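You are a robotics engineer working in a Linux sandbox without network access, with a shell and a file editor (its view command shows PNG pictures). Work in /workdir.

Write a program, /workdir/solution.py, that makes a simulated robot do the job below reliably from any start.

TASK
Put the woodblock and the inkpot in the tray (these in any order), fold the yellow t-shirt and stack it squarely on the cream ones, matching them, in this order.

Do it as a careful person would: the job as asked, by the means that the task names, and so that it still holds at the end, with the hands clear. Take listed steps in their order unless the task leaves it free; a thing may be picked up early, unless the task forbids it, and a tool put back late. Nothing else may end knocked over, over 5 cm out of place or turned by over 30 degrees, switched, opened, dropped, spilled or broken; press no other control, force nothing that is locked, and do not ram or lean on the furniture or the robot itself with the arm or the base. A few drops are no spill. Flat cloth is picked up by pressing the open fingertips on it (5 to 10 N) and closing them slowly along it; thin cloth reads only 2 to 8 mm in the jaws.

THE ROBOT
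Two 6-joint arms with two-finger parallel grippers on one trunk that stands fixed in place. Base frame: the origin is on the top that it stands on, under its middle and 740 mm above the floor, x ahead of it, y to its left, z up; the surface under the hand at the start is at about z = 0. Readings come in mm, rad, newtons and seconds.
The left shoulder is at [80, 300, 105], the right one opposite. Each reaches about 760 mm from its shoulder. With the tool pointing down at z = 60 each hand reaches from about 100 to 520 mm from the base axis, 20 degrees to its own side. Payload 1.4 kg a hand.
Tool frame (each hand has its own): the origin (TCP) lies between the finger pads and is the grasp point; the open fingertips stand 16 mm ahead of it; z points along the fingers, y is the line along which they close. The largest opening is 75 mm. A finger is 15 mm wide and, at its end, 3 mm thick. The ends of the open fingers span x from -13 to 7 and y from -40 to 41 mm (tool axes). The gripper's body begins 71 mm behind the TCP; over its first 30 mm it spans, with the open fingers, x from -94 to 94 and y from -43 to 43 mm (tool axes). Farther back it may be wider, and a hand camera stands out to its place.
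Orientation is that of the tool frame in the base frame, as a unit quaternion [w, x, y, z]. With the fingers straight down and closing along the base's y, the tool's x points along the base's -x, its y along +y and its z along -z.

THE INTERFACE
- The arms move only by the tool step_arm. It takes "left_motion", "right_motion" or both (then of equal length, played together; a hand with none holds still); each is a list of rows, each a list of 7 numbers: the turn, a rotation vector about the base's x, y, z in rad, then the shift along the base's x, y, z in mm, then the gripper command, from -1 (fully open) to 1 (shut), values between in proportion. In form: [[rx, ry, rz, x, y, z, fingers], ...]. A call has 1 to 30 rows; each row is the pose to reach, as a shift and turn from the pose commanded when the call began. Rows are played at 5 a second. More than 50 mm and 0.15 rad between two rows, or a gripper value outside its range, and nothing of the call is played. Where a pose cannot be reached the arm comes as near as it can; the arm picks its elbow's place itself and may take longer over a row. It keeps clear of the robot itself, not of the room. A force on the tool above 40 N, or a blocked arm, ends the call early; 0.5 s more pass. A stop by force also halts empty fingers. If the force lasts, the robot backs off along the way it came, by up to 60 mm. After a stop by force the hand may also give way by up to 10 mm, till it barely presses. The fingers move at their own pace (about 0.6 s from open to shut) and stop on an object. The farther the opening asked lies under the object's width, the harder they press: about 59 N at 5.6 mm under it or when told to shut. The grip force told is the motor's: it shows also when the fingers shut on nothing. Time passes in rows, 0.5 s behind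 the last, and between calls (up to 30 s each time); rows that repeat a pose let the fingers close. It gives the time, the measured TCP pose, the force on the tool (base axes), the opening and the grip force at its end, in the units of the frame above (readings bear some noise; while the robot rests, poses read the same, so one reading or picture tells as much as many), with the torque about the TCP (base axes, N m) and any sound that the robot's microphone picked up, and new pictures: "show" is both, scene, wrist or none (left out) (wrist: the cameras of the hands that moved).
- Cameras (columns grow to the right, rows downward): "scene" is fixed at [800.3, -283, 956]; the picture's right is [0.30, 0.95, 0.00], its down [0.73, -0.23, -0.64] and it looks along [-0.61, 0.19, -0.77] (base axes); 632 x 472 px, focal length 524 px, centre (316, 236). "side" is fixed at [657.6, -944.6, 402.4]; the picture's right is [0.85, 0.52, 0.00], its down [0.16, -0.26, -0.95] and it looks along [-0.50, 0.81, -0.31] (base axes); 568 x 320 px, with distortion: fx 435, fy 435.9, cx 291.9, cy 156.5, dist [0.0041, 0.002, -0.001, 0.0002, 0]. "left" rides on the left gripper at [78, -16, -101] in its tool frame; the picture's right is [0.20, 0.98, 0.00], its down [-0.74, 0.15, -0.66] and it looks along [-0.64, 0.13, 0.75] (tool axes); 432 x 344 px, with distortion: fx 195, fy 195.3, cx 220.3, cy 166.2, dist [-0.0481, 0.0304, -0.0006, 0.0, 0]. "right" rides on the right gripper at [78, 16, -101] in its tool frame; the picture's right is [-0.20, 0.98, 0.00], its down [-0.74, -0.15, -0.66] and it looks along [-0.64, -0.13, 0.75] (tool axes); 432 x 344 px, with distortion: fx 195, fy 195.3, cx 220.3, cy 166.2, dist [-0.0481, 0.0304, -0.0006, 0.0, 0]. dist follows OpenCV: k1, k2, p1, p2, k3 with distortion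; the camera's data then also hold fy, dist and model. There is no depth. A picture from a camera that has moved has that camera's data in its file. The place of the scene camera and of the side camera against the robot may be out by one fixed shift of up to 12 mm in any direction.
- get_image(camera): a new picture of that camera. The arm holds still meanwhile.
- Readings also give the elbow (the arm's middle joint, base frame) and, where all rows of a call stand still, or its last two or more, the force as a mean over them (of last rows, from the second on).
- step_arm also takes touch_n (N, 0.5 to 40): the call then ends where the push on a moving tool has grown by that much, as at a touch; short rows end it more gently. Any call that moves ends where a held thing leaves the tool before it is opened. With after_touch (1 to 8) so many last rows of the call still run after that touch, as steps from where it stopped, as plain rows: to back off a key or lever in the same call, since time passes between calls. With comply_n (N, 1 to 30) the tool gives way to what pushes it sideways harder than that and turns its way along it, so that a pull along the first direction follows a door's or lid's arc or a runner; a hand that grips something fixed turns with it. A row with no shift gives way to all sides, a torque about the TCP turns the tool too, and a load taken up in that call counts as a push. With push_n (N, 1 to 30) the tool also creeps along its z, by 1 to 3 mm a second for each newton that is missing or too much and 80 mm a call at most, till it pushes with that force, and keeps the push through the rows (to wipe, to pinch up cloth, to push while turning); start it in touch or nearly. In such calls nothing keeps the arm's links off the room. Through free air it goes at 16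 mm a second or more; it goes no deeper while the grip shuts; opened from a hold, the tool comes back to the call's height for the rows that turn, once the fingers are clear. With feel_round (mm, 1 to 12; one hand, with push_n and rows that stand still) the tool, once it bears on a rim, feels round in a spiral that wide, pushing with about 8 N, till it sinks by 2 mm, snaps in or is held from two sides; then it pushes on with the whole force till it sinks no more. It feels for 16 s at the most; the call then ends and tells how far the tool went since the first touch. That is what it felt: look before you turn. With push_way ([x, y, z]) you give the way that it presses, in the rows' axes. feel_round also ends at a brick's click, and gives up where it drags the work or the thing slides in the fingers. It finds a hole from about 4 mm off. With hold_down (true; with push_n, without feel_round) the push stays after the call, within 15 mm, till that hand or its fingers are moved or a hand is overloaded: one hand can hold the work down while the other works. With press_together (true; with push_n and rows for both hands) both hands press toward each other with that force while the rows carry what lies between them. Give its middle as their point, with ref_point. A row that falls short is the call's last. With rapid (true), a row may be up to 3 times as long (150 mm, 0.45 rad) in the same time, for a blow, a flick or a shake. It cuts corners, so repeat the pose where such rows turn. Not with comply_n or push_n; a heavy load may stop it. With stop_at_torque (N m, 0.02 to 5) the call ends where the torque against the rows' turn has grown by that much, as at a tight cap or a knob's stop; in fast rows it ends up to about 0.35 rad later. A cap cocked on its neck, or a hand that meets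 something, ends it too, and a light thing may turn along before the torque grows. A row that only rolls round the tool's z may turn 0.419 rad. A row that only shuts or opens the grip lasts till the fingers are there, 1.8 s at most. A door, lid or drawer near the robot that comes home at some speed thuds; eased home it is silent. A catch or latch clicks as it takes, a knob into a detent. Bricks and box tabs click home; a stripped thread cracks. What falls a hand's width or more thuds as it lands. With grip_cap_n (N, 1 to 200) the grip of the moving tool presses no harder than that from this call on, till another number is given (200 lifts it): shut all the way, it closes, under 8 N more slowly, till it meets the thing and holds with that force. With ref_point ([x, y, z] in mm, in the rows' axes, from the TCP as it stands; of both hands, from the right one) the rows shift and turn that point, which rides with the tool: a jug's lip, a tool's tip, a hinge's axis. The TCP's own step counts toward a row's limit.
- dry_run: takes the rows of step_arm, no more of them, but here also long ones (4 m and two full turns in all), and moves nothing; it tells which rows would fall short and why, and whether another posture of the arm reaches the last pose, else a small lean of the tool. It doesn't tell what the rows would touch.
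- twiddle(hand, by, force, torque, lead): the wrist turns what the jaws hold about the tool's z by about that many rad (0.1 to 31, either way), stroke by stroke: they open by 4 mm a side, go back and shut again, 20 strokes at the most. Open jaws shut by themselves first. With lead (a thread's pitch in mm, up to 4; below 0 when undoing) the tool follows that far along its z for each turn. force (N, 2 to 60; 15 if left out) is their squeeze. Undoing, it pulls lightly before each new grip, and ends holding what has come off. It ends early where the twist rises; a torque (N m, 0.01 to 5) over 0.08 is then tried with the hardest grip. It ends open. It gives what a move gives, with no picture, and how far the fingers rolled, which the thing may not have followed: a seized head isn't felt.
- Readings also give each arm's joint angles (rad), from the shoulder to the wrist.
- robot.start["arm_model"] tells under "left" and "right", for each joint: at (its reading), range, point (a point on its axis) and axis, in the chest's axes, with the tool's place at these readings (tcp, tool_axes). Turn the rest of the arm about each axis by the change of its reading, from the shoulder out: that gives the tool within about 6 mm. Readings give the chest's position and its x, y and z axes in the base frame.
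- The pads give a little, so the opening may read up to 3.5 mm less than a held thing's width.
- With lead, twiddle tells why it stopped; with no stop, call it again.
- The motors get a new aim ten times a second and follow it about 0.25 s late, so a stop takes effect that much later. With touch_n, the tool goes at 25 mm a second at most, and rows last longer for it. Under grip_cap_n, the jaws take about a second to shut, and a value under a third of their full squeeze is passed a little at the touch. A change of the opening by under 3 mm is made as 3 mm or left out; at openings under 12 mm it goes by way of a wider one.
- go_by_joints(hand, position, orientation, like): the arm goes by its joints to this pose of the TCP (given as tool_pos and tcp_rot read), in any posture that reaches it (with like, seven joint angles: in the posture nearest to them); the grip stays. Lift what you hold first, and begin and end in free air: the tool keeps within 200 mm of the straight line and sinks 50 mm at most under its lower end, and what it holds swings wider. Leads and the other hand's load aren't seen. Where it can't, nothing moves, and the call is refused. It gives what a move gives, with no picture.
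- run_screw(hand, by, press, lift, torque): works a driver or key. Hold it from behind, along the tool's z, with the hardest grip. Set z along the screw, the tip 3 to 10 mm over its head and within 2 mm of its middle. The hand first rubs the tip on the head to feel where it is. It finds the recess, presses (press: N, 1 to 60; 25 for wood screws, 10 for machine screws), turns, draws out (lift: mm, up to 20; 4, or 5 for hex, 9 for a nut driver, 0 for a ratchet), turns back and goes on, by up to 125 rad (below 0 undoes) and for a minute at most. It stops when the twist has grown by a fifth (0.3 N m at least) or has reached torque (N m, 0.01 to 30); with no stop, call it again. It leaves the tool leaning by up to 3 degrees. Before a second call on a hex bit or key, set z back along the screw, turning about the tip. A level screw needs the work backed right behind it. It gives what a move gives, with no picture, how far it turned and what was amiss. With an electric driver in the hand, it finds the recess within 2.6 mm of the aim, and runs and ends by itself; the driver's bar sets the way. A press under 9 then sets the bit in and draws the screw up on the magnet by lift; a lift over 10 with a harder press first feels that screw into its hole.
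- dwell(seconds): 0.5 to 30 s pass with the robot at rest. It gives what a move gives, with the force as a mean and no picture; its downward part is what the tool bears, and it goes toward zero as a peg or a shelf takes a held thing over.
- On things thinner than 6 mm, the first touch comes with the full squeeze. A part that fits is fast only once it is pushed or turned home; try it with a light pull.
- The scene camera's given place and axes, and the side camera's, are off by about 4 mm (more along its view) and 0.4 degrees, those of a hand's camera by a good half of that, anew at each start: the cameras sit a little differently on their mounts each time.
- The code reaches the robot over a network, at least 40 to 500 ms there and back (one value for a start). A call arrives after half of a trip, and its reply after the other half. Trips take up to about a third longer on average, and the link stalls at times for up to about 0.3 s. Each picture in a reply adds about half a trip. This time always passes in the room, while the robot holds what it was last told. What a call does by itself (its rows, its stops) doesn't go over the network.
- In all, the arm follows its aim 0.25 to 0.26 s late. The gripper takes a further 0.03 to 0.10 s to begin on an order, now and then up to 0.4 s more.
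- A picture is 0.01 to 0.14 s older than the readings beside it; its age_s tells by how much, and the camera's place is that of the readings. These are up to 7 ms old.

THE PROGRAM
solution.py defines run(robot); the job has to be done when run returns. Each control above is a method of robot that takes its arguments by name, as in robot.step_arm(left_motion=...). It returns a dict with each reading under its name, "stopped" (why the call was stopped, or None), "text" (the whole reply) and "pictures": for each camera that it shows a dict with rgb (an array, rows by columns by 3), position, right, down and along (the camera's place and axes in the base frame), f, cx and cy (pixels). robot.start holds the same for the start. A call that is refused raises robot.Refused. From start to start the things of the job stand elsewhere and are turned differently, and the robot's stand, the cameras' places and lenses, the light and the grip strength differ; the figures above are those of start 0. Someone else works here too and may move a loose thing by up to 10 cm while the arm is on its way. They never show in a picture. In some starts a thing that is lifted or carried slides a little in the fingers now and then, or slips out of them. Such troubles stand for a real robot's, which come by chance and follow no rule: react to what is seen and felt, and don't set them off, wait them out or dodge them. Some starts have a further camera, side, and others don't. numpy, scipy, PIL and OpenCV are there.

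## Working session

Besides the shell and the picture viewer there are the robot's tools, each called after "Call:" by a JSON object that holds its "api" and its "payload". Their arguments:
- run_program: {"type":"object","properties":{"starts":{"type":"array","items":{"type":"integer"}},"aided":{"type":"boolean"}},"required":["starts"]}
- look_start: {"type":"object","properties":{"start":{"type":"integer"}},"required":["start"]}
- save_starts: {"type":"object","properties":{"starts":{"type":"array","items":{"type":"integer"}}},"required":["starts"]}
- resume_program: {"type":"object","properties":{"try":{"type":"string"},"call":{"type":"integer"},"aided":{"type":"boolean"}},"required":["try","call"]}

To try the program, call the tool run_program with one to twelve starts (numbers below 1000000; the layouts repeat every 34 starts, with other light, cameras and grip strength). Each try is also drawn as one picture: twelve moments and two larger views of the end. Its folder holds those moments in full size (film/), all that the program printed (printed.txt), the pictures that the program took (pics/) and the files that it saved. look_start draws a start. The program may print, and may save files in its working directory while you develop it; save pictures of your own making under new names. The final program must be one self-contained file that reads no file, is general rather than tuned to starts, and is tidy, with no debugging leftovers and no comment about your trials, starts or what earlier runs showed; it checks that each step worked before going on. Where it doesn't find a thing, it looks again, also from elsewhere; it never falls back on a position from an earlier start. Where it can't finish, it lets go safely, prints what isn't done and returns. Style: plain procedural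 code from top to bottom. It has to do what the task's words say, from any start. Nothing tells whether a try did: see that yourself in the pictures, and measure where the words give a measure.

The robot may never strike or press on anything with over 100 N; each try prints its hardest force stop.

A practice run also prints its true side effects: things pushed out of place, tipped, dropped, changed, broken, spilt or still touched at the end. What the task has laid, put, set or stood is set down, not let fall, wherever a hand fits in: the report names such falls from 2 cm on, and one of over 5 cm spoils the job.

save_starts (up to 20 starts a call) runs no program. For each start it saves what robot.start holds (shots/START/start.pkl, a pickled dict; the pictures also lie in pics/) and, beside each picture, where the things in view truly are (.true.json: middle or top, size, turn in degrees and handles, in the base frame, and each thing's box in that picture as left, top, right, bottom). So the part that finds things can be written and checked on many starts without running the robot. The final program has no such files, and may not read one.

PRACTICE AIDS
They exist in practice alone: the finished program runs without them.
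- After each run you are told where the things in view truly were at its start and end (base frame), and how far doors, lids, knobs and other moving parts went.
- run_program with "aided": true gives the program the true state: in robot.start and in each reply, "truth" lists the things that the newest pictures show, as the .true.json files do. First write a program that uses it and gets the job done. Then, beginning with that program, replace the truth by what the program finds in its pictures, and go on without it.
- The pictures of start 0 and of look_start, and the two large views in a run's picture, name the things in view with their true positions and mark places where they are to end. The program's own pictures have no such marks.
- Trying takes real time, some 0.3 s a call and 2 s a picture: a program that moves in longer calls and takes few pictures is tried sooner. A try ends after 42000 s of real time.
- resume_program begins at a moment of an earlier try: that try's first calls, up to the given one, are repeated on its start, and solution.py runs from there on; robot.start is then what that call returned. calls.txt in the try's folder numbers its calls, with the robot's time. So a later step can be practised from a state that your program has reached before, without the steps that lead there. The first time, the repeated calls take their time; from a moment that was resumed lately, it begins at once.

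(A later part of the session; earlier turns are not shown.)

Call:
{"api": "run_program", "payload": {"starts": [306,310,318,321,324,331,333,334,336,337,338,361], "aided": true}}

```text
start 306: the program ran to its end; ended at 141 s after 60 calls; force stops 0; side effects: none; picture: runs/022_start306/film.png
truly, at the start (base frame, mm): woodblock middle [477.0, 329.0, 10.0], turned -90.0 degrees; tray top [166.0, 48.0, 10.0], turned 88.0 degrees; inkpot middle [363.0, 303.0, 20.0], turned -81.0 degrees; yellow t-shirt middle [266.0, -548.0, 32.0], its own corners (two of the hem, then the upper outer ends) [[344.0, -561.0, 1.0], [272.0, -554.0, 1.0], [239.0, -441.0, 1.0], [303.0, -635.0, 1.0]], the middle of its top edge [189.0, -509.0, 5.0], 20% lying open; folded cream t-shirt middle [359.0, 42.0, 37.0], turned 88.0 degrees; folded cream t-shirt middle [352.0, 43.0, 16.0], turned 87.0 degrees; stock board middle [296.0, 43.0, 3.0], turned 88.0 degrees; tray middle [166.0, 48.0, 17.0], turned 88.0 degrees
truly, at the end (base frame, mm): woodblock middle [167.0, 86.0, 20.0], turned 177.0 degrees; tray top [166.0, 48.0, 10.0], turned 87.0 degrees; inkpot middle [169.0, 7.0, 30.0], turned -81.0 degrees; yellow t-shirt middle [366.0, 50.0, 59.0], its own corners (two of the hem, then the upper outer ends) [[295.0, 62.0, 52.0], [314.0, 77.0, 60.0], [341.0, 15.0, 57.0], [328.0, 86.0, 48.0]], the middle of its top edge [244.0, 52.0, 46.0], 28% lying open; folded cream t-shirt middle [360.0, 40.0, 37.0], turned 86.0 degrees; stock board middle [296.0, 41.0, 3.0], turned 87.0 degrees; folded cream t-shirt middle [353.0, 41.0, 16.0], turned 86.0 degrees; tray middle [166.0, 48.0, 17.0], turned 87.0 degrees

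start 310: the program ran to its end; ended at 147 s after 65 calls; force stops 0; side effects: none; picture: runs/022_start310/film.png
truly, at the start (base frame, mm): woodblock middle [417.0, 227.0, 10.0], turned -98.0 degrees; tray top [219.0, 41.0, 10.0], turned 87.0 degrees; inkpot middle [352.0, 205.0, 20.0], turned -94.0 degrees; yellow t-shirt middle [300.0, -626.0, 32.0], its own corners (two of the hem, then the upper outer ends) [[379.0, -619.0, 1.0], [307.0, -630.0, 1.0], [248.0, -529.0, 1.0], [357.0, -702.0, 1.0]], the middle of its top edge [216.0, -607.0, 5.0], 21% lying open; folded cream t-shirt middle [412.0, 34.0, 37.0], turned 88.0 degrees; purple block middle [350.0, 555.0, 12.0], turned -178.0 degrees; folded cream t-shirt middle [405.0, 35.0, 16.0], turned 87.0 degrees; stock board middle [349.0, 35.0, 3.0], turned 87.0 degrees; tray middle [219.0, 41.0, 17.0], turned 87.0 degrees; address label middle [215.0, 615.0, 75.0], turned 90.0 degrees; label feeder middle [189.0, 615.0, 38.0], turned 90.0 degrees
truly, at the end (base frame, mm): woodblock middle [213.0, 73.0, 20.0], turned -1.0 degrees; tray top [219.0, 41.0, 10.0], turned 87.0 degrees; inkpot middle [215.0, -6.0, 30.0], turned -93.0 degrees; yellow t-shirt middle [436.0, 30.0, 59.0], its own corners (two of the hem, then the upper outer ends) [[345.0, 6.0, 49.0], [357.0, 39.0, 50.0], [448.0, 22.0, 64.0], [415.0, 41.0, 49.0]], the middle of its top edge [332.0, 49.0, 52.0], 30% lying open; folded cream t-shirt middle [414.0, 33.0, 37.0], turned 88.0 degrees; stock board middle [349.0, 34.0, 3.0], turned 87.0 degrees; folded cream t-shirt middle [406.0, 35.0, 16.0], turned 86.0 degrees; tray middle [219.0, 41.0, 17.0], turned 87.0 degrees

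start 318: the program ran to its end; ended at 145 s after 60 calls; force stops 0; side effects: none; picture: runs/022_start318/film.png
truly, at the start (base frame, mm): woodblock middle [459.0, 205.0, 10.0], turned -82.0 degrees; tray top [172.0, 21.0, 10.0], turned 91.0 degrees; inkpot middle [360.0, 197.0, 20.0], turned -74.0 degrees; yellow t-shirt middle [213.0, -536.0, 32.0], its own corners (two of the hem, then the upper outer ends) [[292.0, -542.0, 1.0], [219.0, -540.0, 1.0], [177.0, -431.0, 1.0], [257.0, -619.0, 1.0]], the middle of its top edge [133.0, -502.0, 5.0], 21% lying open; folded cream t-shirt middle [366.0, 27.0, 37.0], turned 92.0 degrees; purple block middle [350.0, 555.0, 12.0], turned -178.0 degrees; folded cream t-shirt middle [357.0, 25.0, 16.0], turned 91.0 degrees; stock board middle [302.0, 24.0, 3.0], turned 91.0 degrees; address label middle [215.0, 615.0, 75.0], turned 90.0 degrees; tray middle [172.0, 21.0, 17.0], turned 91.0 degrees; label feeder middle [189.0, 615.0, 38.0], turned 90.0 degrees
truly, at the end (base frame, mm): woodblock middle [174.0, 50.0, 20.0], turned 3.0 degrees; tray top [173.0, 21.0, 10.0], turned 91.0 degrees; inkpot middle [175.0, -24.0, 30.0], turned -71.0 degrees; yellow t-shirt middle [384.0, 21.0, 60.0], its own corners (two of the hem, then the upper outer ends) [[303.0, 24.0, 52.0], [325.0, 9.0, 59.0], [355.0, -4.0, 63.0], [355.0, 49.0, 48.0]], the middle of its top edge [261.0, 33.0, 49.0], 28% lying open; folded cream t-shirt middle [366.0, 27.0, 37.0], turned 91.0 degrees; stock board middle [303.0, 24.0, 3.0], turned 91.0 degrees; folded cream t-shirt middle [357.0, 25.0, 16.0], turned 90.0 degrees; tray middle [173.0, 21.0, 17.0], turned 91.0 degrees

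start 321: the program ran to its end; ended at 194 s after 75 calls; force stops 0; side effects: none; picture: runs/022_start321/film.png
truly, at the start (base frame, mm): woodblock middle [483.0, 276.0, 10.0], turned -99.0 degrees; tray top [200.0, 47.0, 10.0], turned 103.0 degrees; inkpot middle [351.0, 307.0, 20.0], turned -83.0 degrees; yellow t-shirt middle [324.0, -491.0, 32.0], its own corners (two of the hem, then the upper outer ends) [[402.0, -480.0, 1.0], [331.0, -494.0, 1.0], [267.0, -396.0, 1.0], [384.0, -563.0, 1.0]], the middle of its top edge [239.0, -475.0, 5.0], 21% lying open; folded cream t-shirt middle [388.0, 93.0, 37.0], turned 104.0 degrees; folded cream t-shirt middle [380.0, 85.0, 16.0], turned 102.0 degrees; stock board middle [326.0, 77.0, 3.0], turned 103.0 degrees; tray middle [200.0, 47.0, 17.0], turned 103.0 degrees; purple block middle [350.0, 655.0, 12.0], turned -178.0 degrees
truly, at the end (base frame, mm): woodblock middle [191.0, 89.0, 20.0], turned -171.0 degrees; tray top [199.0, 53.0, 10.0], turned 98.0 degrees; inkpot middle [204.0, 17.0, 30.0], turned -78.0 degrees; yellow t-shirt middle [406.0, 88.0, 59.0], its own corners (two of the hem, then the upper outer ends) [[326.0, 48.0, 49.0], [349.0, 77.0, 59.0], [355.0, 42.0, 56.0], [391.0, 128.0, 49.0]], the middle of its top edge [289.0, 70.0, 49.0], 28% lying open; folded cream t-shirt middle [390.0, 84.0, 37.0], turned 99.0 degrees; stock board middle [328.0, 73.0, 3.0], turned 98.0 degrees; folded cream t-shirt middle [381.0, 76.0, 16.0], turned 98.0 degrees; tray middle [199.0, 53.0, 17.0], turned 98.0 degrees; purple block middle [350.0, 655.0, 12.0], turned -178.0 degrees; address label middle [215.0, 715.0, 75.0], turned 90.0 degrees; label feeder middle [189.0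, 715.0, 38.0], turned 90.0 degrees

start 324: the program ran to its end; ended at 155 s after 63 calls; force stops 0; side effects: none; picture: runs/022_start324/film.png
truly, at the start (base frame, mm): woodblock middle [479.0, 284.0, 10.0], turned -85.0 degrees; tray top [182.0, 49.0, 10.0], turned 98.0 degrees; inkpot middle [379.0, 313.0, 20.0], turned -102.0 degrees; yellow t-shirt middle [323.0, -510.0, 32.0], its own corners (two of the hem, then the upper outer ends) [[401.0, -499.0, 1.0], [330.0, -513.0, 1.0], [266.0, -415.0, 1.0], [383.0, -582.0, 1.0]], the middle of its top edge [238.0, -493.0, 5.0], 21% lying open; folded cream t-shirt middle [373.0, 79.0, 37.0], turned 99.0 degrees; folded cream t-shirt middle [364.0, 70.0, 16.0], turned 97.0 degrees; stock board middle [311.0, 68.0, 3.0], turned 98.0 degrees; tray middle [182.0, 49.0, 17.0], turned 98.0 degrees; purple block middle [350.0, 655.0, 12.0], turned -178.0 degrees
truly, at the end (base frame, mm): woodblock middle [180.0, 92.0, 20.0], turned 11.0 degrees; tray top [182.0, 49.0, 10.0], turned 98.0 degrees; inkpot middle [189.0, 11.0, 30.0], turned -99.0 degrees; yellow t-shirt middle [385.0, 85.0, 59.0], its own corners (two of the hem, then the upper outer ends) [[320.0, 92.0, 49.0], [328.0, 139.0, 53.0], [375.0, 112.0, 55.0], [393.0, 110.0, 49.0]], the middle of its top edge [272.0, 52.0, 49.0], 30% lying open; folded cream t-shirt middle [374.0, 79.0, 37.0], turned 99.0 degrees; stock board middle [311.0, 68.0, 3.0], turned 98.0 degrees; folded cream t-shirt middle [365.0, 71.0, 16.0], turned 97.0 degrees; tray middle [182.0, 49.0, 17.0], turned 98.0 degrees
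truly, parts that move: door lever turns from 0 (shut) to 40 (open) degrees: -0 at the start, -0 to -0 on the way, -0 at the end

start 331: the program ran to its end; ended at 134 s after 62 calls; force stops 0; side effects: none; picture: runs/022_start331/film.png
truly, at the start (base frame, mm): woodblock middle [405.0, 220.0, 10.0], turned -78.0 degrees; tray top [205.0, -13.0, 10.0], turned 95.0 degrees; inkpot middle [309.0, 199.0, 20.0], turned -72.0 degrees; yellow t-shirt middle [300.0, -613.0, 32.0], its own corners (two of the hem, then the upper outer ends) [[379.0, -615.0, 1.0], [307.0, -617.0, 1.0], [259.0, -510.0, 1.0], [348.0, -694.0, 1.0]], the middle of its top edge [219.0, -583.0, 5.0], 20% lying open; purple block middle [350.0, 555.0, 12.0], turned -178.0 degrees; folded cream t-shirt middle [398.0, 7.0, 37.0], turned 96.0 degrees; folded cream t-shirt middle [389.0, 1.0, 16.0], turned 94.0 degrees; stock board middle [335.0, -1.0, 3.0], turned 95.0 degrees; tray middle [205.0, -13.0, 17.0], turned 95.0 degrees; label feeder middle [189.0, 615.0, 38.0], turned 90.0 degrees
truly, at the end (base frame, mm): woodblock middle [200.0, 32.0, 20.0], turned 6.0 degrees; tray top [206.0, -13.0, 10.0], turned 95.0 degrees; inkpot middle [208.0, -50.0, 30.0], turned -43.0 degrees; yellow t-shirt middle [401.0, 11.0, 60.0], its own corners (two of the hem, then the upper outer ends) [[305.0, -41.0, 49.0], [346.0, -20.0, 61.0], [374.0, -30.0, 66.0], [391.0, 42.0, 49.0]], the middle of its top edge [289.0, 12.0, 50.0], 28% lying open; folded cream t-shirt middle [399.0, 6.0, 37.0], turned 95.0 degrees; stock board middle [335.0, -1.0, 3.0], turned 95.0 degrees; folded cream t-shirt middle [389.0, 1.0, 16.0], turned 94.0 degrees; tray middle [206.0, -13.0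, 17.0], turned 95.0 degrees

start 333: the program ran to its end; ended at 187 s after 76 calls; force stops 0; side effects: none; picture: runs/022_start333/film.png
truly, at the start (base frame, mm): woodblock middle [463.0, 187.0, 10.0], turned -98.0 degrees; tray top [178.0, 4.0, 10.0], turned 87.0 degrees; inkpot middle [330.0, 233.0, 20.0], turned -54.0 degrees; yellow t-shirt middle [209.0, -607.0, 32.0], its own corners (two of the hem, then the upper outer ends) [[288.0, -606.0, 1.0], [215.0, -611.0, 1.0], [163.0, -507.0, 1.0], [261.0, -686.0, 1.0]], the middle of its top edge [126.0, -582.0, 5.0], 21% lying open; purple block middle [350.0, 555.0, 12.0], turned -178.0 degrees; folded cream t-shirt middle [371.0, -3.0, 37.0], turned 88.0 degrees; folded cream t-shirt middle [364.0, -2.0, 16.0], turned 87.0 degrees; stock board middle [308.0, -2.0, 3.0], turned 87.0 degrees; address label middle [215.0, 615.0, 75.0], turned 90.0 degrees; tray middle [178.0, 4.0, 17.0], turned 87.0 degrees; label feeder middle [189.0, 615.0, 38.0], turned 90.0 degrees
truly, at the end (base frame, mm): woodblock middle [183.0, 45.0, 20.0], turned 176.0 degrees; tray top [178.0, 4.0, 10.0], turned 87.0 degrees; inkpot middle [181.0, -37.0, 30.0], turned -43.0 degrees; yellow t-shirt middle [425.0, -18.0, 55.0], its own corners (two of the hem, then the upper outer ends) [[442.0, 7.0, 57.0], [471.0, -43.0, 57.0], [355.0, -63.0, 53.0], [421.0, 6.0, 49.0]], the middle of its top edge [278.0, -14.0, 49.0], 30% lying open; folded cream t-shirt middle [371.0, -2.0, 37.0], turned 89.0 degrees; stock board middle [308.0, -2.0, 3.0], turned 87.0 degrees; folded cream t-shirt middle [364.0, -2.0, 16.0], turned 86.0 degrees; tray middle [178.0, 4.0, 17.0], turned 87.0 degrees
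STOP stow.let_go None ['left hand out of reach, approached as far as the arm can: row 4 (row 4: joint 4 at its end (1 is at the shoulder); short']
Stopped: the shirt is not neat: its size is not that of the pile, its edges are not those of the pile. Not done: fold and stack the shirt.

start 334: the program ran to its end; ended at 163 s after 62 calls; force stops 0; side effects: none; picture: runs/022_start334/film.png
truly, at the start (base frame, mm): woodblock middle [458.0, 229.0, 10.0], turned -93.0 degrees; tray top [186.0, 32.0, 10.0], turned 81.0 degrees; inkpot middle [345.0, 224.0, 20.0], turned -87.0 degrees; yellow t-shirt middle [242.0, -522.0, 32.0], its own corners (two of the hem, then the upper outer ends) [[321.0, -518.0, 1.0], [249.0, -526.0, 1.0], [192.0, -424.0, 1.0], [297.0, -599.0, 1.0]], the middle of its top edge [158.0, -500.0, 5.0], 20% lying open; purple block middle [350.0, 555.0, 12.0], turned -178.0 degrees; folded cream t-shirt middle [378.0, 4.0, 37.0], turned 82.0 degrees; folded cream t-shirt middle [371.0, 11.0, 16.0], turned 80.0 degrees; stock board middle [314.0, 12.0, 3.0], turned 81.0 degrees; tray middle [186.0, 32.0, 17.0], turned 81.0 degrees; address label middle [215.0, 615.0, 75.0], turned 90.0 degrees; label feeder middle [189.0, 615.0, 38.0], turned 90.0 degrees
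truly, at the end (base frame, mm): woodblock middle [190.0, 67.0, 20.0], turned -9.0 degrees; tray top [186.0, 32.0, 10.0], turned 81.0 degrees; inkpot middle [179.0, -4.0, 30.0], turned -86.0 degrees; yellow t-shirt middle [384.0, 3.0, 59.0], its own corners (two of the hem, then the upper outer ends) [[280.0, -18.0, 49.0], [332.0, -11.0, 56.0], [398.0, 69.0, 67.0], [396.0, 12.0, 48.0]], the middle of its top edge [271.0, 19.0, 51.0], 30% lying open; folded cream t-shirt middle [378.0, 3.0, 37.0], turned 81.0 degrees; stock board middle [315.0, 12.0, 3.0], turned 81.0 degrees; folded cream t-shirt middle [371.0, 10.0, 16.0], turned 80.0 degrees; tray middle [186.0, 32.0, 17.0], turned 81.0 degrees

start 336: the program ran to its end; ended at 140 s after 62 calls; force stops 0; side effects: none; picture: runs/022_start336/film.png
truly, at the start (base frame, mm): woodblock middle [451.0, 213.0, 10.0], turned -70.0 degrees; tray top [179.0, 24.0, 10.0], turned 81.0 degrees; inkpot middle [352.0, 189.0, 20.0], turned -103.0 degrees; yellow t-shirt middle [225.0, -582.0, 32.0], its own corners (two of the hem, then the upper outer ends) [[304.0, -578.0, 1.0], [232.0, -586.0, 1.0], [175.0, -484.0, 1.0], [280.0, -659.0, 1.0]], the middle of its top edge [141.0, -560.0, 5.0], 21% lying open; purple block middle [350.0, 555.0, 12.0], turned -178.0 degrees; folded cream t-shirt middle [370.0, -3.0, 37.0], turned 82.0 degrees; folded cream t-shirt middle [363.0, 3.0, 16.0], turned 80.0 degrees; stock board middle [307.0, 4.0, 3.0], turned 81.0 degrees; tray middle [179.0, 24.0, 17.0], turned 81.0 degrees; address label middle [215.0, 615.0, 75.0], turned 90.0 degrees; label feeder middle [189.0, 615.0, 38.0], turned 90.0 degrees
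truly, at the end (base frame, mm): woodblock middle [182.0, 61.0, 20.0], turned -7.0 degrees; tray top [179.0, 24.0, 10.0], turned 81.0 degrees; inkpot middle [175.0, -17.0, 30.0], turned -86.0 degrees; yellow t-shirt middle [385.0, -12.0, 59.0], its own corners (two of the hem, then the upper outer ends) [[311.0, 3.0, 53.0], [328.0, -7.0, 60.0], [342.0, -42.0, 55.0], [362.0, 22.0, 49.0]], the middle of its top edge [266.0, 24.0, 49.0], 30% lying open; folded cream t-shirt middle [371.0, -4.0, 37.0], turned 81.0 degrees; stock board middle [307.0, 4.0, 3.0], turned 81.0 degrees; folded cream t-shirt middle [364.0, 3.0, 16.0], turned 80.0 degrees; tray middle [179.0, 24.0, 17.0], turned 81.0 degrees

start 337: the program ran to its end; ended at 159 s after 66 calls; force stops 0; side effects: none; picture: runs/022_start337/film.png
truly, at the start (base frame, mm): woodblock middle [411.0, 303.0, 10.0], turned -92.0 degrees; tray top [175.0, 21.0, 10.0], turned 110.0 degrees; inkpot middle [327.0, 290.0, 20.0], turned -56.0 degrees; yellow t-shirt middle [259.0, -514.0, 32.0], its own corners (two of the hem, then the upper outer ends) [[338.0, -521.0, 1.0], [265.0, -519.0, 1.0], [224.0, -409.0, 1.0], [302.0, -598.0, 1.0]], the middle of its top edge [179.0, -479.0, 5.0], 21% lying open; folded cream t-shirt middle [356.0, 91.0, 37.0], turned 111.0 degrees; folded cream t-shirt middle [350.0, 87.0, 16.0], turned 110.0 degrees; stock board middle [297.0, 66.0, 3.0], turned 110.0 degrees; tray middle [175.0, 21.0, 17.0], turned 110.0 degrees
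truly, at the end (base frame, mm): woodblock middle [162.0, 52.0, 20.0], turned -160.0 degrees; tray top [175.0, 21.0, 10.0], turned 110.0 degrees; inkpot middle [189.0, -17.0, 30.0], turned -35.0 degrees; yellow t-shirt middle [403.0, 83.0, 56.0], its own corners (two of the hem, then the upper outer ends) [[355.0, 16.0, 58.0], [400.0, 46.0, 63.0], [379.0, 49.0, 59.0], [390.0, 83.0, 49.0]], the middle of its top edge [284.0, 50.0, 50.0], 27% lying open; folded cream t-shirt middle [344.0, 83.0, 37.0], turned 116.0 degrees; folded cream t-shirt middle [345.0, 85.0, 16.0], turned 112.0 degrees; stock board middle [297.0, 66.0, 3.0], turned 110.0 degrees; tray middle [175.0, 21.0, 17.0], turned 110.0 degrees
Stopped: the shirt is not neat: its edges are not those of the pile. Not done: fold and stack the shirt.

start 338: the program ran to its end; ended at 153 s after 62 calls; force stops 0; side effects: none; picture: runs/022_start338/film.png
truly, at the start (base frame, mm): woodblock middle [451.0, 197.0, 10.0], turned -96.0 degrees; tray top [214.0, 43.0, 10.0], turned 87.0 degrees; inkpot middle [324.0, 224.0, 20.0], turned -119.0 degrees; yellow t-shirt middle [227.0, -595.0, 32.0], its own corners (two of the hem, then the upper outer ends) [[305.0, -580.0, 1.0], [234.0, -597.0, 1.0], [165.0, -503.0, 1.0], [292.0, -664.0, 1.0]], the middle of its top edge [141.0, -583.0, 5.0], 20% lying open; folded cream t-shirt middle [407.0, 36.0, 37.0], turned 88.0 degrees; folded cream t-shirt middle [400.0, 37.0, 16.0], turned 87.0 degrees; purple block middle [350.0, 555.0, 12.0], turned -178.0 degrees; stock board middle [343.0, 37.0, 3.0], turned 87.0 degrees; tray middle [214.0, 43.0, 17.0], turned 87.0 degrees; address label middle [215.0, 615.0, 75.0], turned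 90.0 degrees; label feeder middle [189.0, 615.0, 38.0], turned 90.0 degrees
truly, at the end (base frame, mm): woodblock middle [216.0, 83.0, 20.0], turned -2.0 degrees; tray top [214.0, 43.0, 10.0], turned 87.0 degrees; inkpot middle [211.0, 4.0, 30.0], turned -103.0 degrees; yellow t-shirt middle [433.0, 39.0, 60.0], its own corners (two of the hem, then the upper outer ends) [[364.0, 52.0, 49.0], [365.0, 77.0, 49.0], [430.0, 107.0, 59.0], [435.0, 48.0, 49.0]], the middle of its top edge [323.0, 31.0, 50.0], 29% lying open; folded cream t-shirt middle [408.0, 37.0, 37.0], turned 88.0 degrees; stock board middle [344.0, 37.0, 3.0], turned 87.0 degrees; folded cream t-shirt middle [400.0, 37.0, 16.0], turned 87.0 degrees; tray middle [214.0, 43.0, 17.0], turned 87.0 degrees

start 361: the program ran to its end; ended at 174 s after 72 calls; force stops 0; side effects: none; picture: runs/022_start361/film.png
truly, at the start (base frame, mm): woodblock middle [433.0, 279.0, 10.0], turned -105.0 degrees; tray top [150.0, -19.0, 10.0], turned 96.0 degrees; inkpot middle [282.0, 274.0, 20.0], turned -77.0 degrees; yellow t-shirt middle [148.0, -576.0, 32.0], its own corners (two of the hem, then the upper outer ends) [[227.0, -576.0, 1.0], [154.0, -580.0, 1.0], [103.0, -475.0, 1.0], [198.0, -656.0, 1.0]], the middle of its top edge [65.0, -550.0, 5.0], 20% lying open; folded cream t-shirt middle [342.0, 5.0, 37.0], turned 97.0 degrees; folded cream t-shirt middle [333.0, -3.0, 16.0], turned 96.0 degrees; stock board middle [279.0, -5.0, 3.0], turned 96.0 degrees; purple block middle [300.0, 605.0, 12.0], turned -178.0 degrees; tray middle [150.0, -19.0, 17.0], turned 96.0 degrees; address label middle [165.0, 665.0, 75.0], turned 90.0 degrees
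truly, at the end (base frame, mm): woodblock middle [142.0, 20.0, 20.0], turned -169.0 degrees; tray top [146.0, -10.0, 10.0], turned 97.0 degrees; inkpot middle [151.0, -54.0, 30.0], turned -59.0 degrees; yellow t-shirt middle [341.0, 7.0, 59.0], its own corners (two of the hem, then the upper outer ends) [[253.0, 5.0, 49.0], [295.0, 50.0, 54.0], [336.0, 1.0, 58.0], [308.0, 22.0, 50.0]], the middle of its top edge [241.0, -18.0, 54.0], 28% lying open; folded cream t-shirt middle [338.0, 17.0, 37.0], turned 96.0 degrees; stock board middle [275.0, 6.0, 3.0], turned 97.0 degrees; folded cream t-shirt middle [328.0, 8.0, 16.0], turned 96.0 degrees; tray middle [146.0, -10.0, 17.0], turned 97.0 degrees
truly, parts that move: door lever turns from 0 (shut) to 40 (open) degrees: -0 at the start, -0 to -0 on the way, -0 at the end
```

```bash
cd /workdir
python3 dev/t40.py 22:306,310,318,321,324,331,333,334,336,337,338,361 2>&1 | cut -c1-260; python3 dev/t10.py 22 306 310 318 321 324 331
```

```text
306 0 out  43 end [379. -44.] dy -76 clear  70 rR 163 rL 483 dist 227 z  7 [10. -9.] [-2.  1.] [(6.5, 7.3), (6.5, 7.0)] hem [-66. -48.] C [-17. -26.] D [-35.  44.] (array([-120.,  -77.]), array([116.,  91.])) 33.0
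310 4 out  35 end [380. -50.] dy -72 clear  67 rR 173 rL 455 dist 243 z  0 [-6.  8.] [-1. -1.] [(5.8, 4.8), (5.8, 4.4)] hem [-68. -57.] C [ 34. -10.] D [1. 8.] (array([-101.,  -94.]), array([112.,  84.])) 32.0
318 12 out  98 end [394. -71.] dy -64 clear  64 rR 156 rL 507 dist 217 z 13 [12. -8.] [9. 7.] [(3.9, 5.5), (3.9, 5.2)] hem [-63. -41.] C [-12. -31.] D [-11.  22.] (array([-107.,  -89.]), array([118.,  91.])) 32.0
321 15 out  13 end [374. -52.] dy -84 clear  53 rR 197 rL 498 dist 227 z  6 [ 2. -4.] [-3. -1.] [(5.0, 6.5), (5.0, 6.1)] hem [-69. -42.] C [-41. -36.] D [ 8. 43.] (array([-100.,  -90.]), array([115.,  82.])) 34.0
324 18 out  13 end [371. -40.] dy -63 clear  68 rR 181 rL 465 dist 223 z  6 [-0. -5.] [-2.  3.] [(7.0, 6.0), (7.0, 5.5)] hem [-51. -36.] C [ 6. 32.] D [24. 28.] (array([-106.,  -91.]), array([105., 103.])) 41.0
331 25 out  22 end [373. -77.] dy -71 clear  46 rR 177 rL 504 dist 233 z  6 [16.  4.] [3. 4.] [(3.8, 6.2), (3.8, 4.9)] hem [-98. -55.] C [-28. -34.] D [-5. 37.] (array([-108.,  -88.]), array([106.,  91.])) 35.0
333 27 out 125 end [398. -96.] dy -84 clear  85 rR 181 rL 540 dist 226 z 10 [ 6. -2.] [11.  8.] [(4.2, 5.9), (4.2, 3.5)] hem [ 71. 101.] C [-15. -61.] D [50.  9.] (array([-99., -81.]), array([175.,  83.])) 32.0
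334 28 out  88 end [390. -75.] dy -64 clear  63 rR 158 rL 501 dist 232 z  5 [12.  2.] [4. 4.] [(7.0, 7.3), (4.2, 6.4)] hem [-94. -43.] C [ 9. 68.] D [16. 12.] (array([-102., -108.]), array([109.,  99.])) 37.0
336 30 out 102 end [391. -89.] dy -66 clear  69 rR 171 rL 524 dist 216 z 10 [  9. -11.] [3. 5.] [(3.7, 4.2), (3.7, 4.0)] hem [-60. -42.] C [-23. -42.] D [-13.  24.] (array([-100.,  -95.]), array([117.,  90.])) 36.0
337 31 out  50 end [381. -40.] dy -68 clear  74 rR 163 rL 482 dist 227 z  7 [-14.   1.] [-7. -3.] [(5.0, 5.6), (5.0, 5.2)] hem [-19.  34.] C [ 17. -46.] D [ 41. -20.] (array([ -73., -120.]), array([148.,  62.])) 35.0
338 32 out 110 end [398. -62.] dy -60 clear  68 rR 161 rL 490 dist 221 z  8 [ 2. -6.] [0. 3.] [(7.0, 7.8), (7.0, 7.0)] hem [-44. -44.] C [20. 71.] D [27. 12.] (array([-81., -90.]), array([124., 102.])) 36.0
361 21 out 181 end [416. -89.] dy -41 clear  36 rR 145 rL 515 dist 220 z 11 [-5. -2.] [-2.  2.] [(7.0, 7.0), (6.7, 6.5)] hem [-86. -39.] C [ -4. -16.] D [-29.   8.] (array([-115., -100.]), array([107.,  78.])) 32.0
```

View /workdir/pics/m.png

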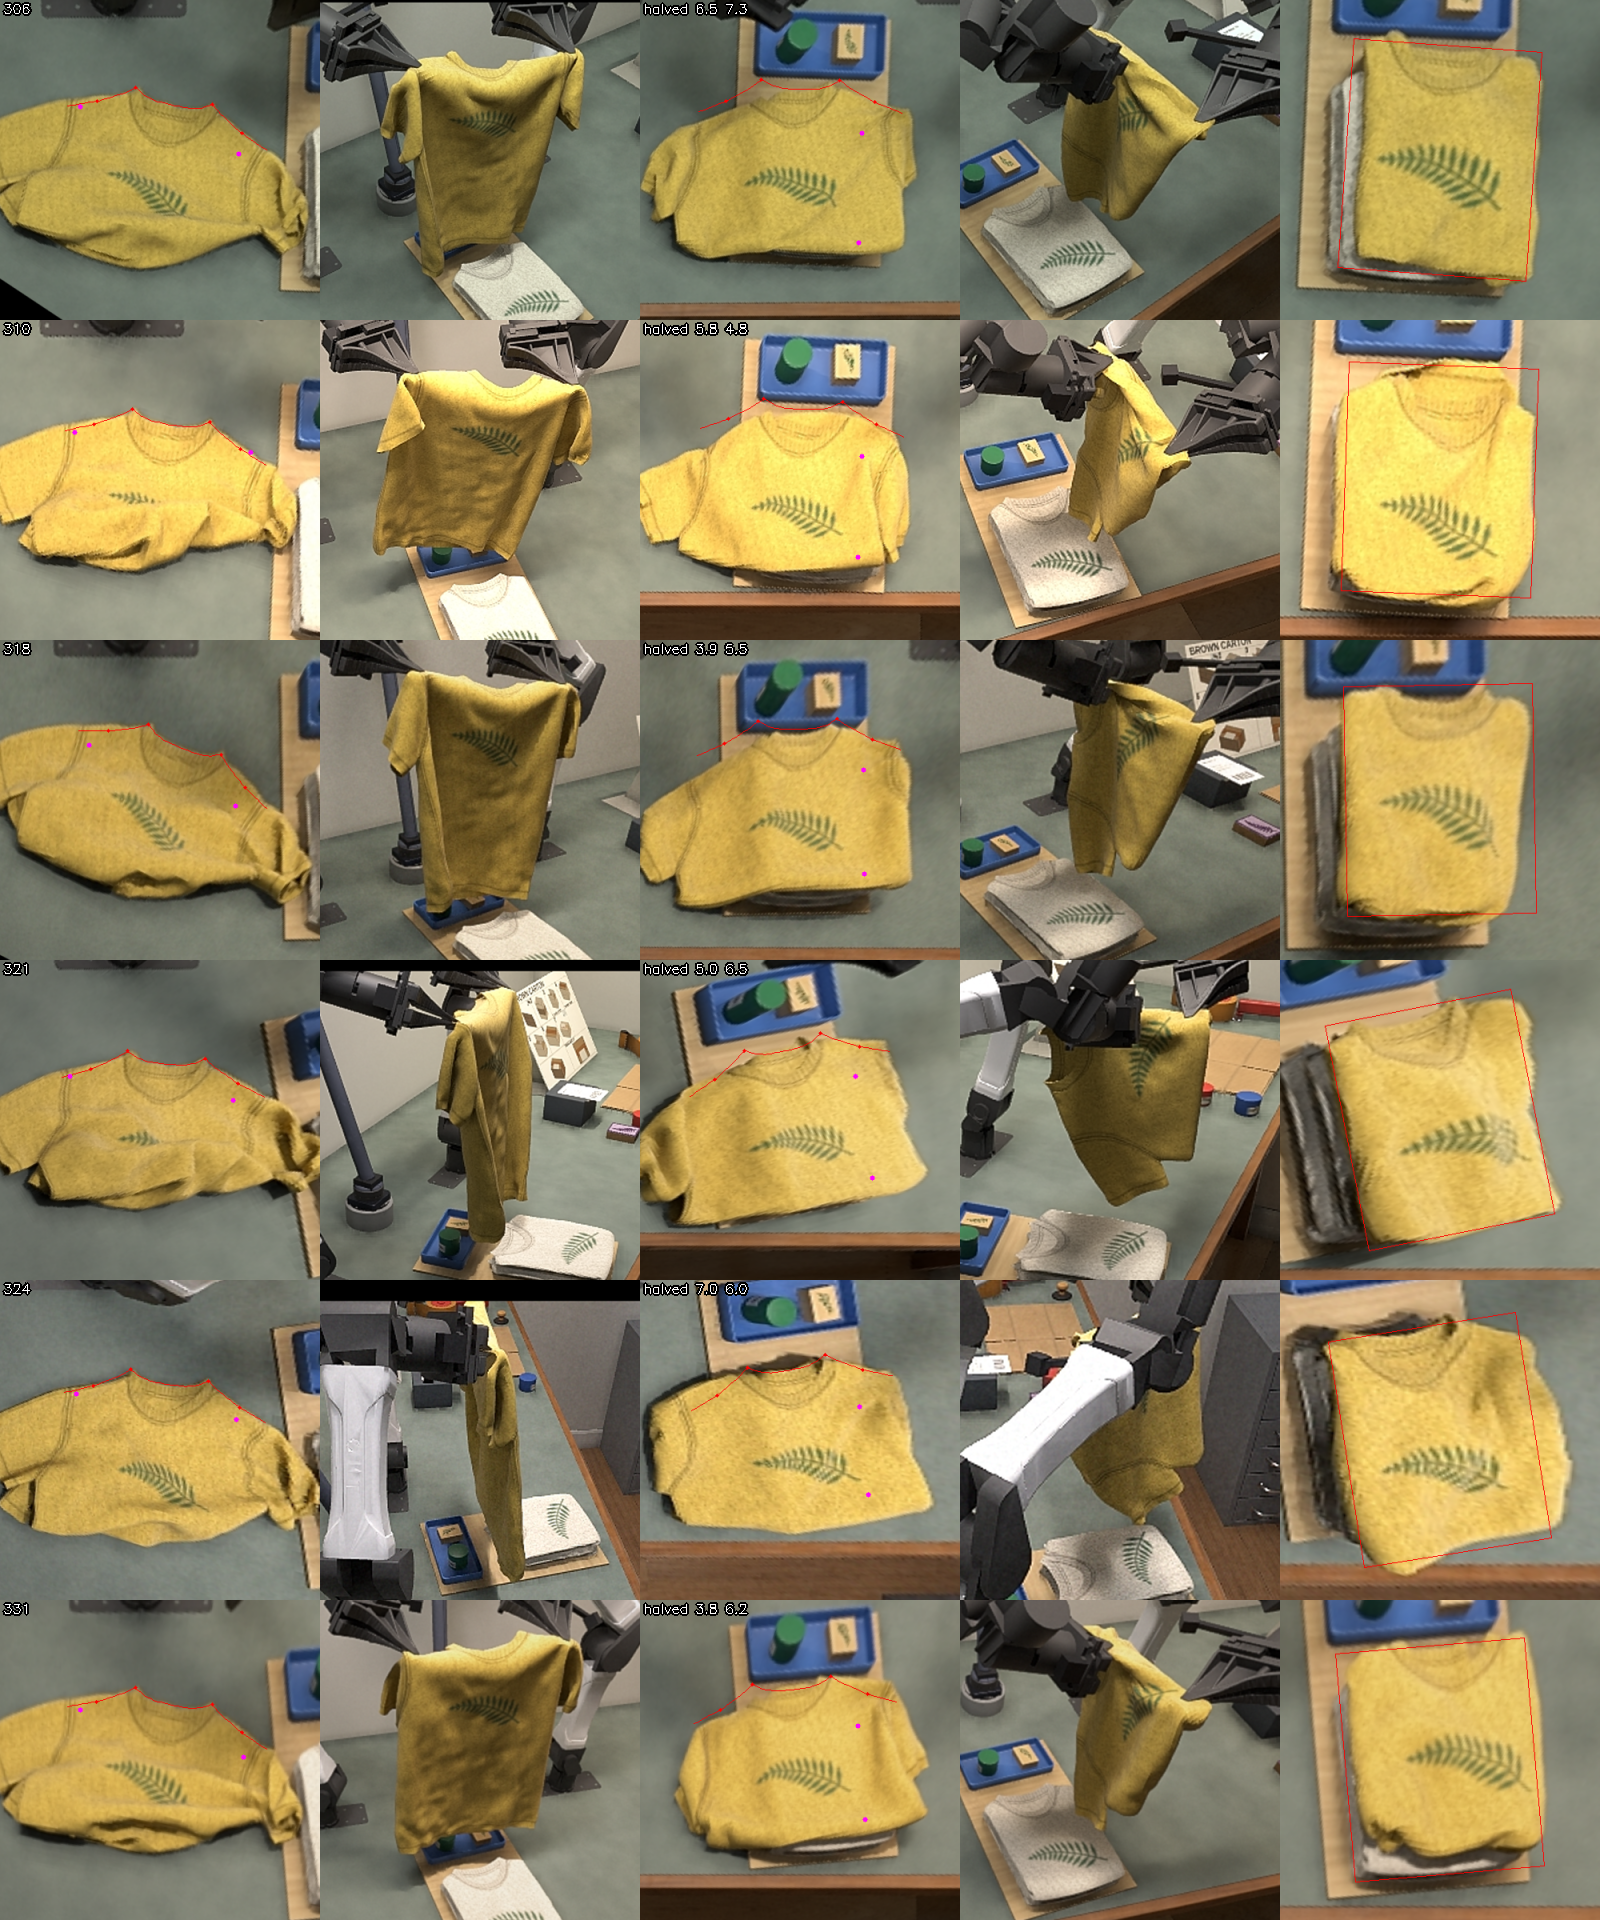

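```bash
cd /workdir; python3 dev/t10.py 22 333 334 336 337 338 361
```

```text
(no output)
```

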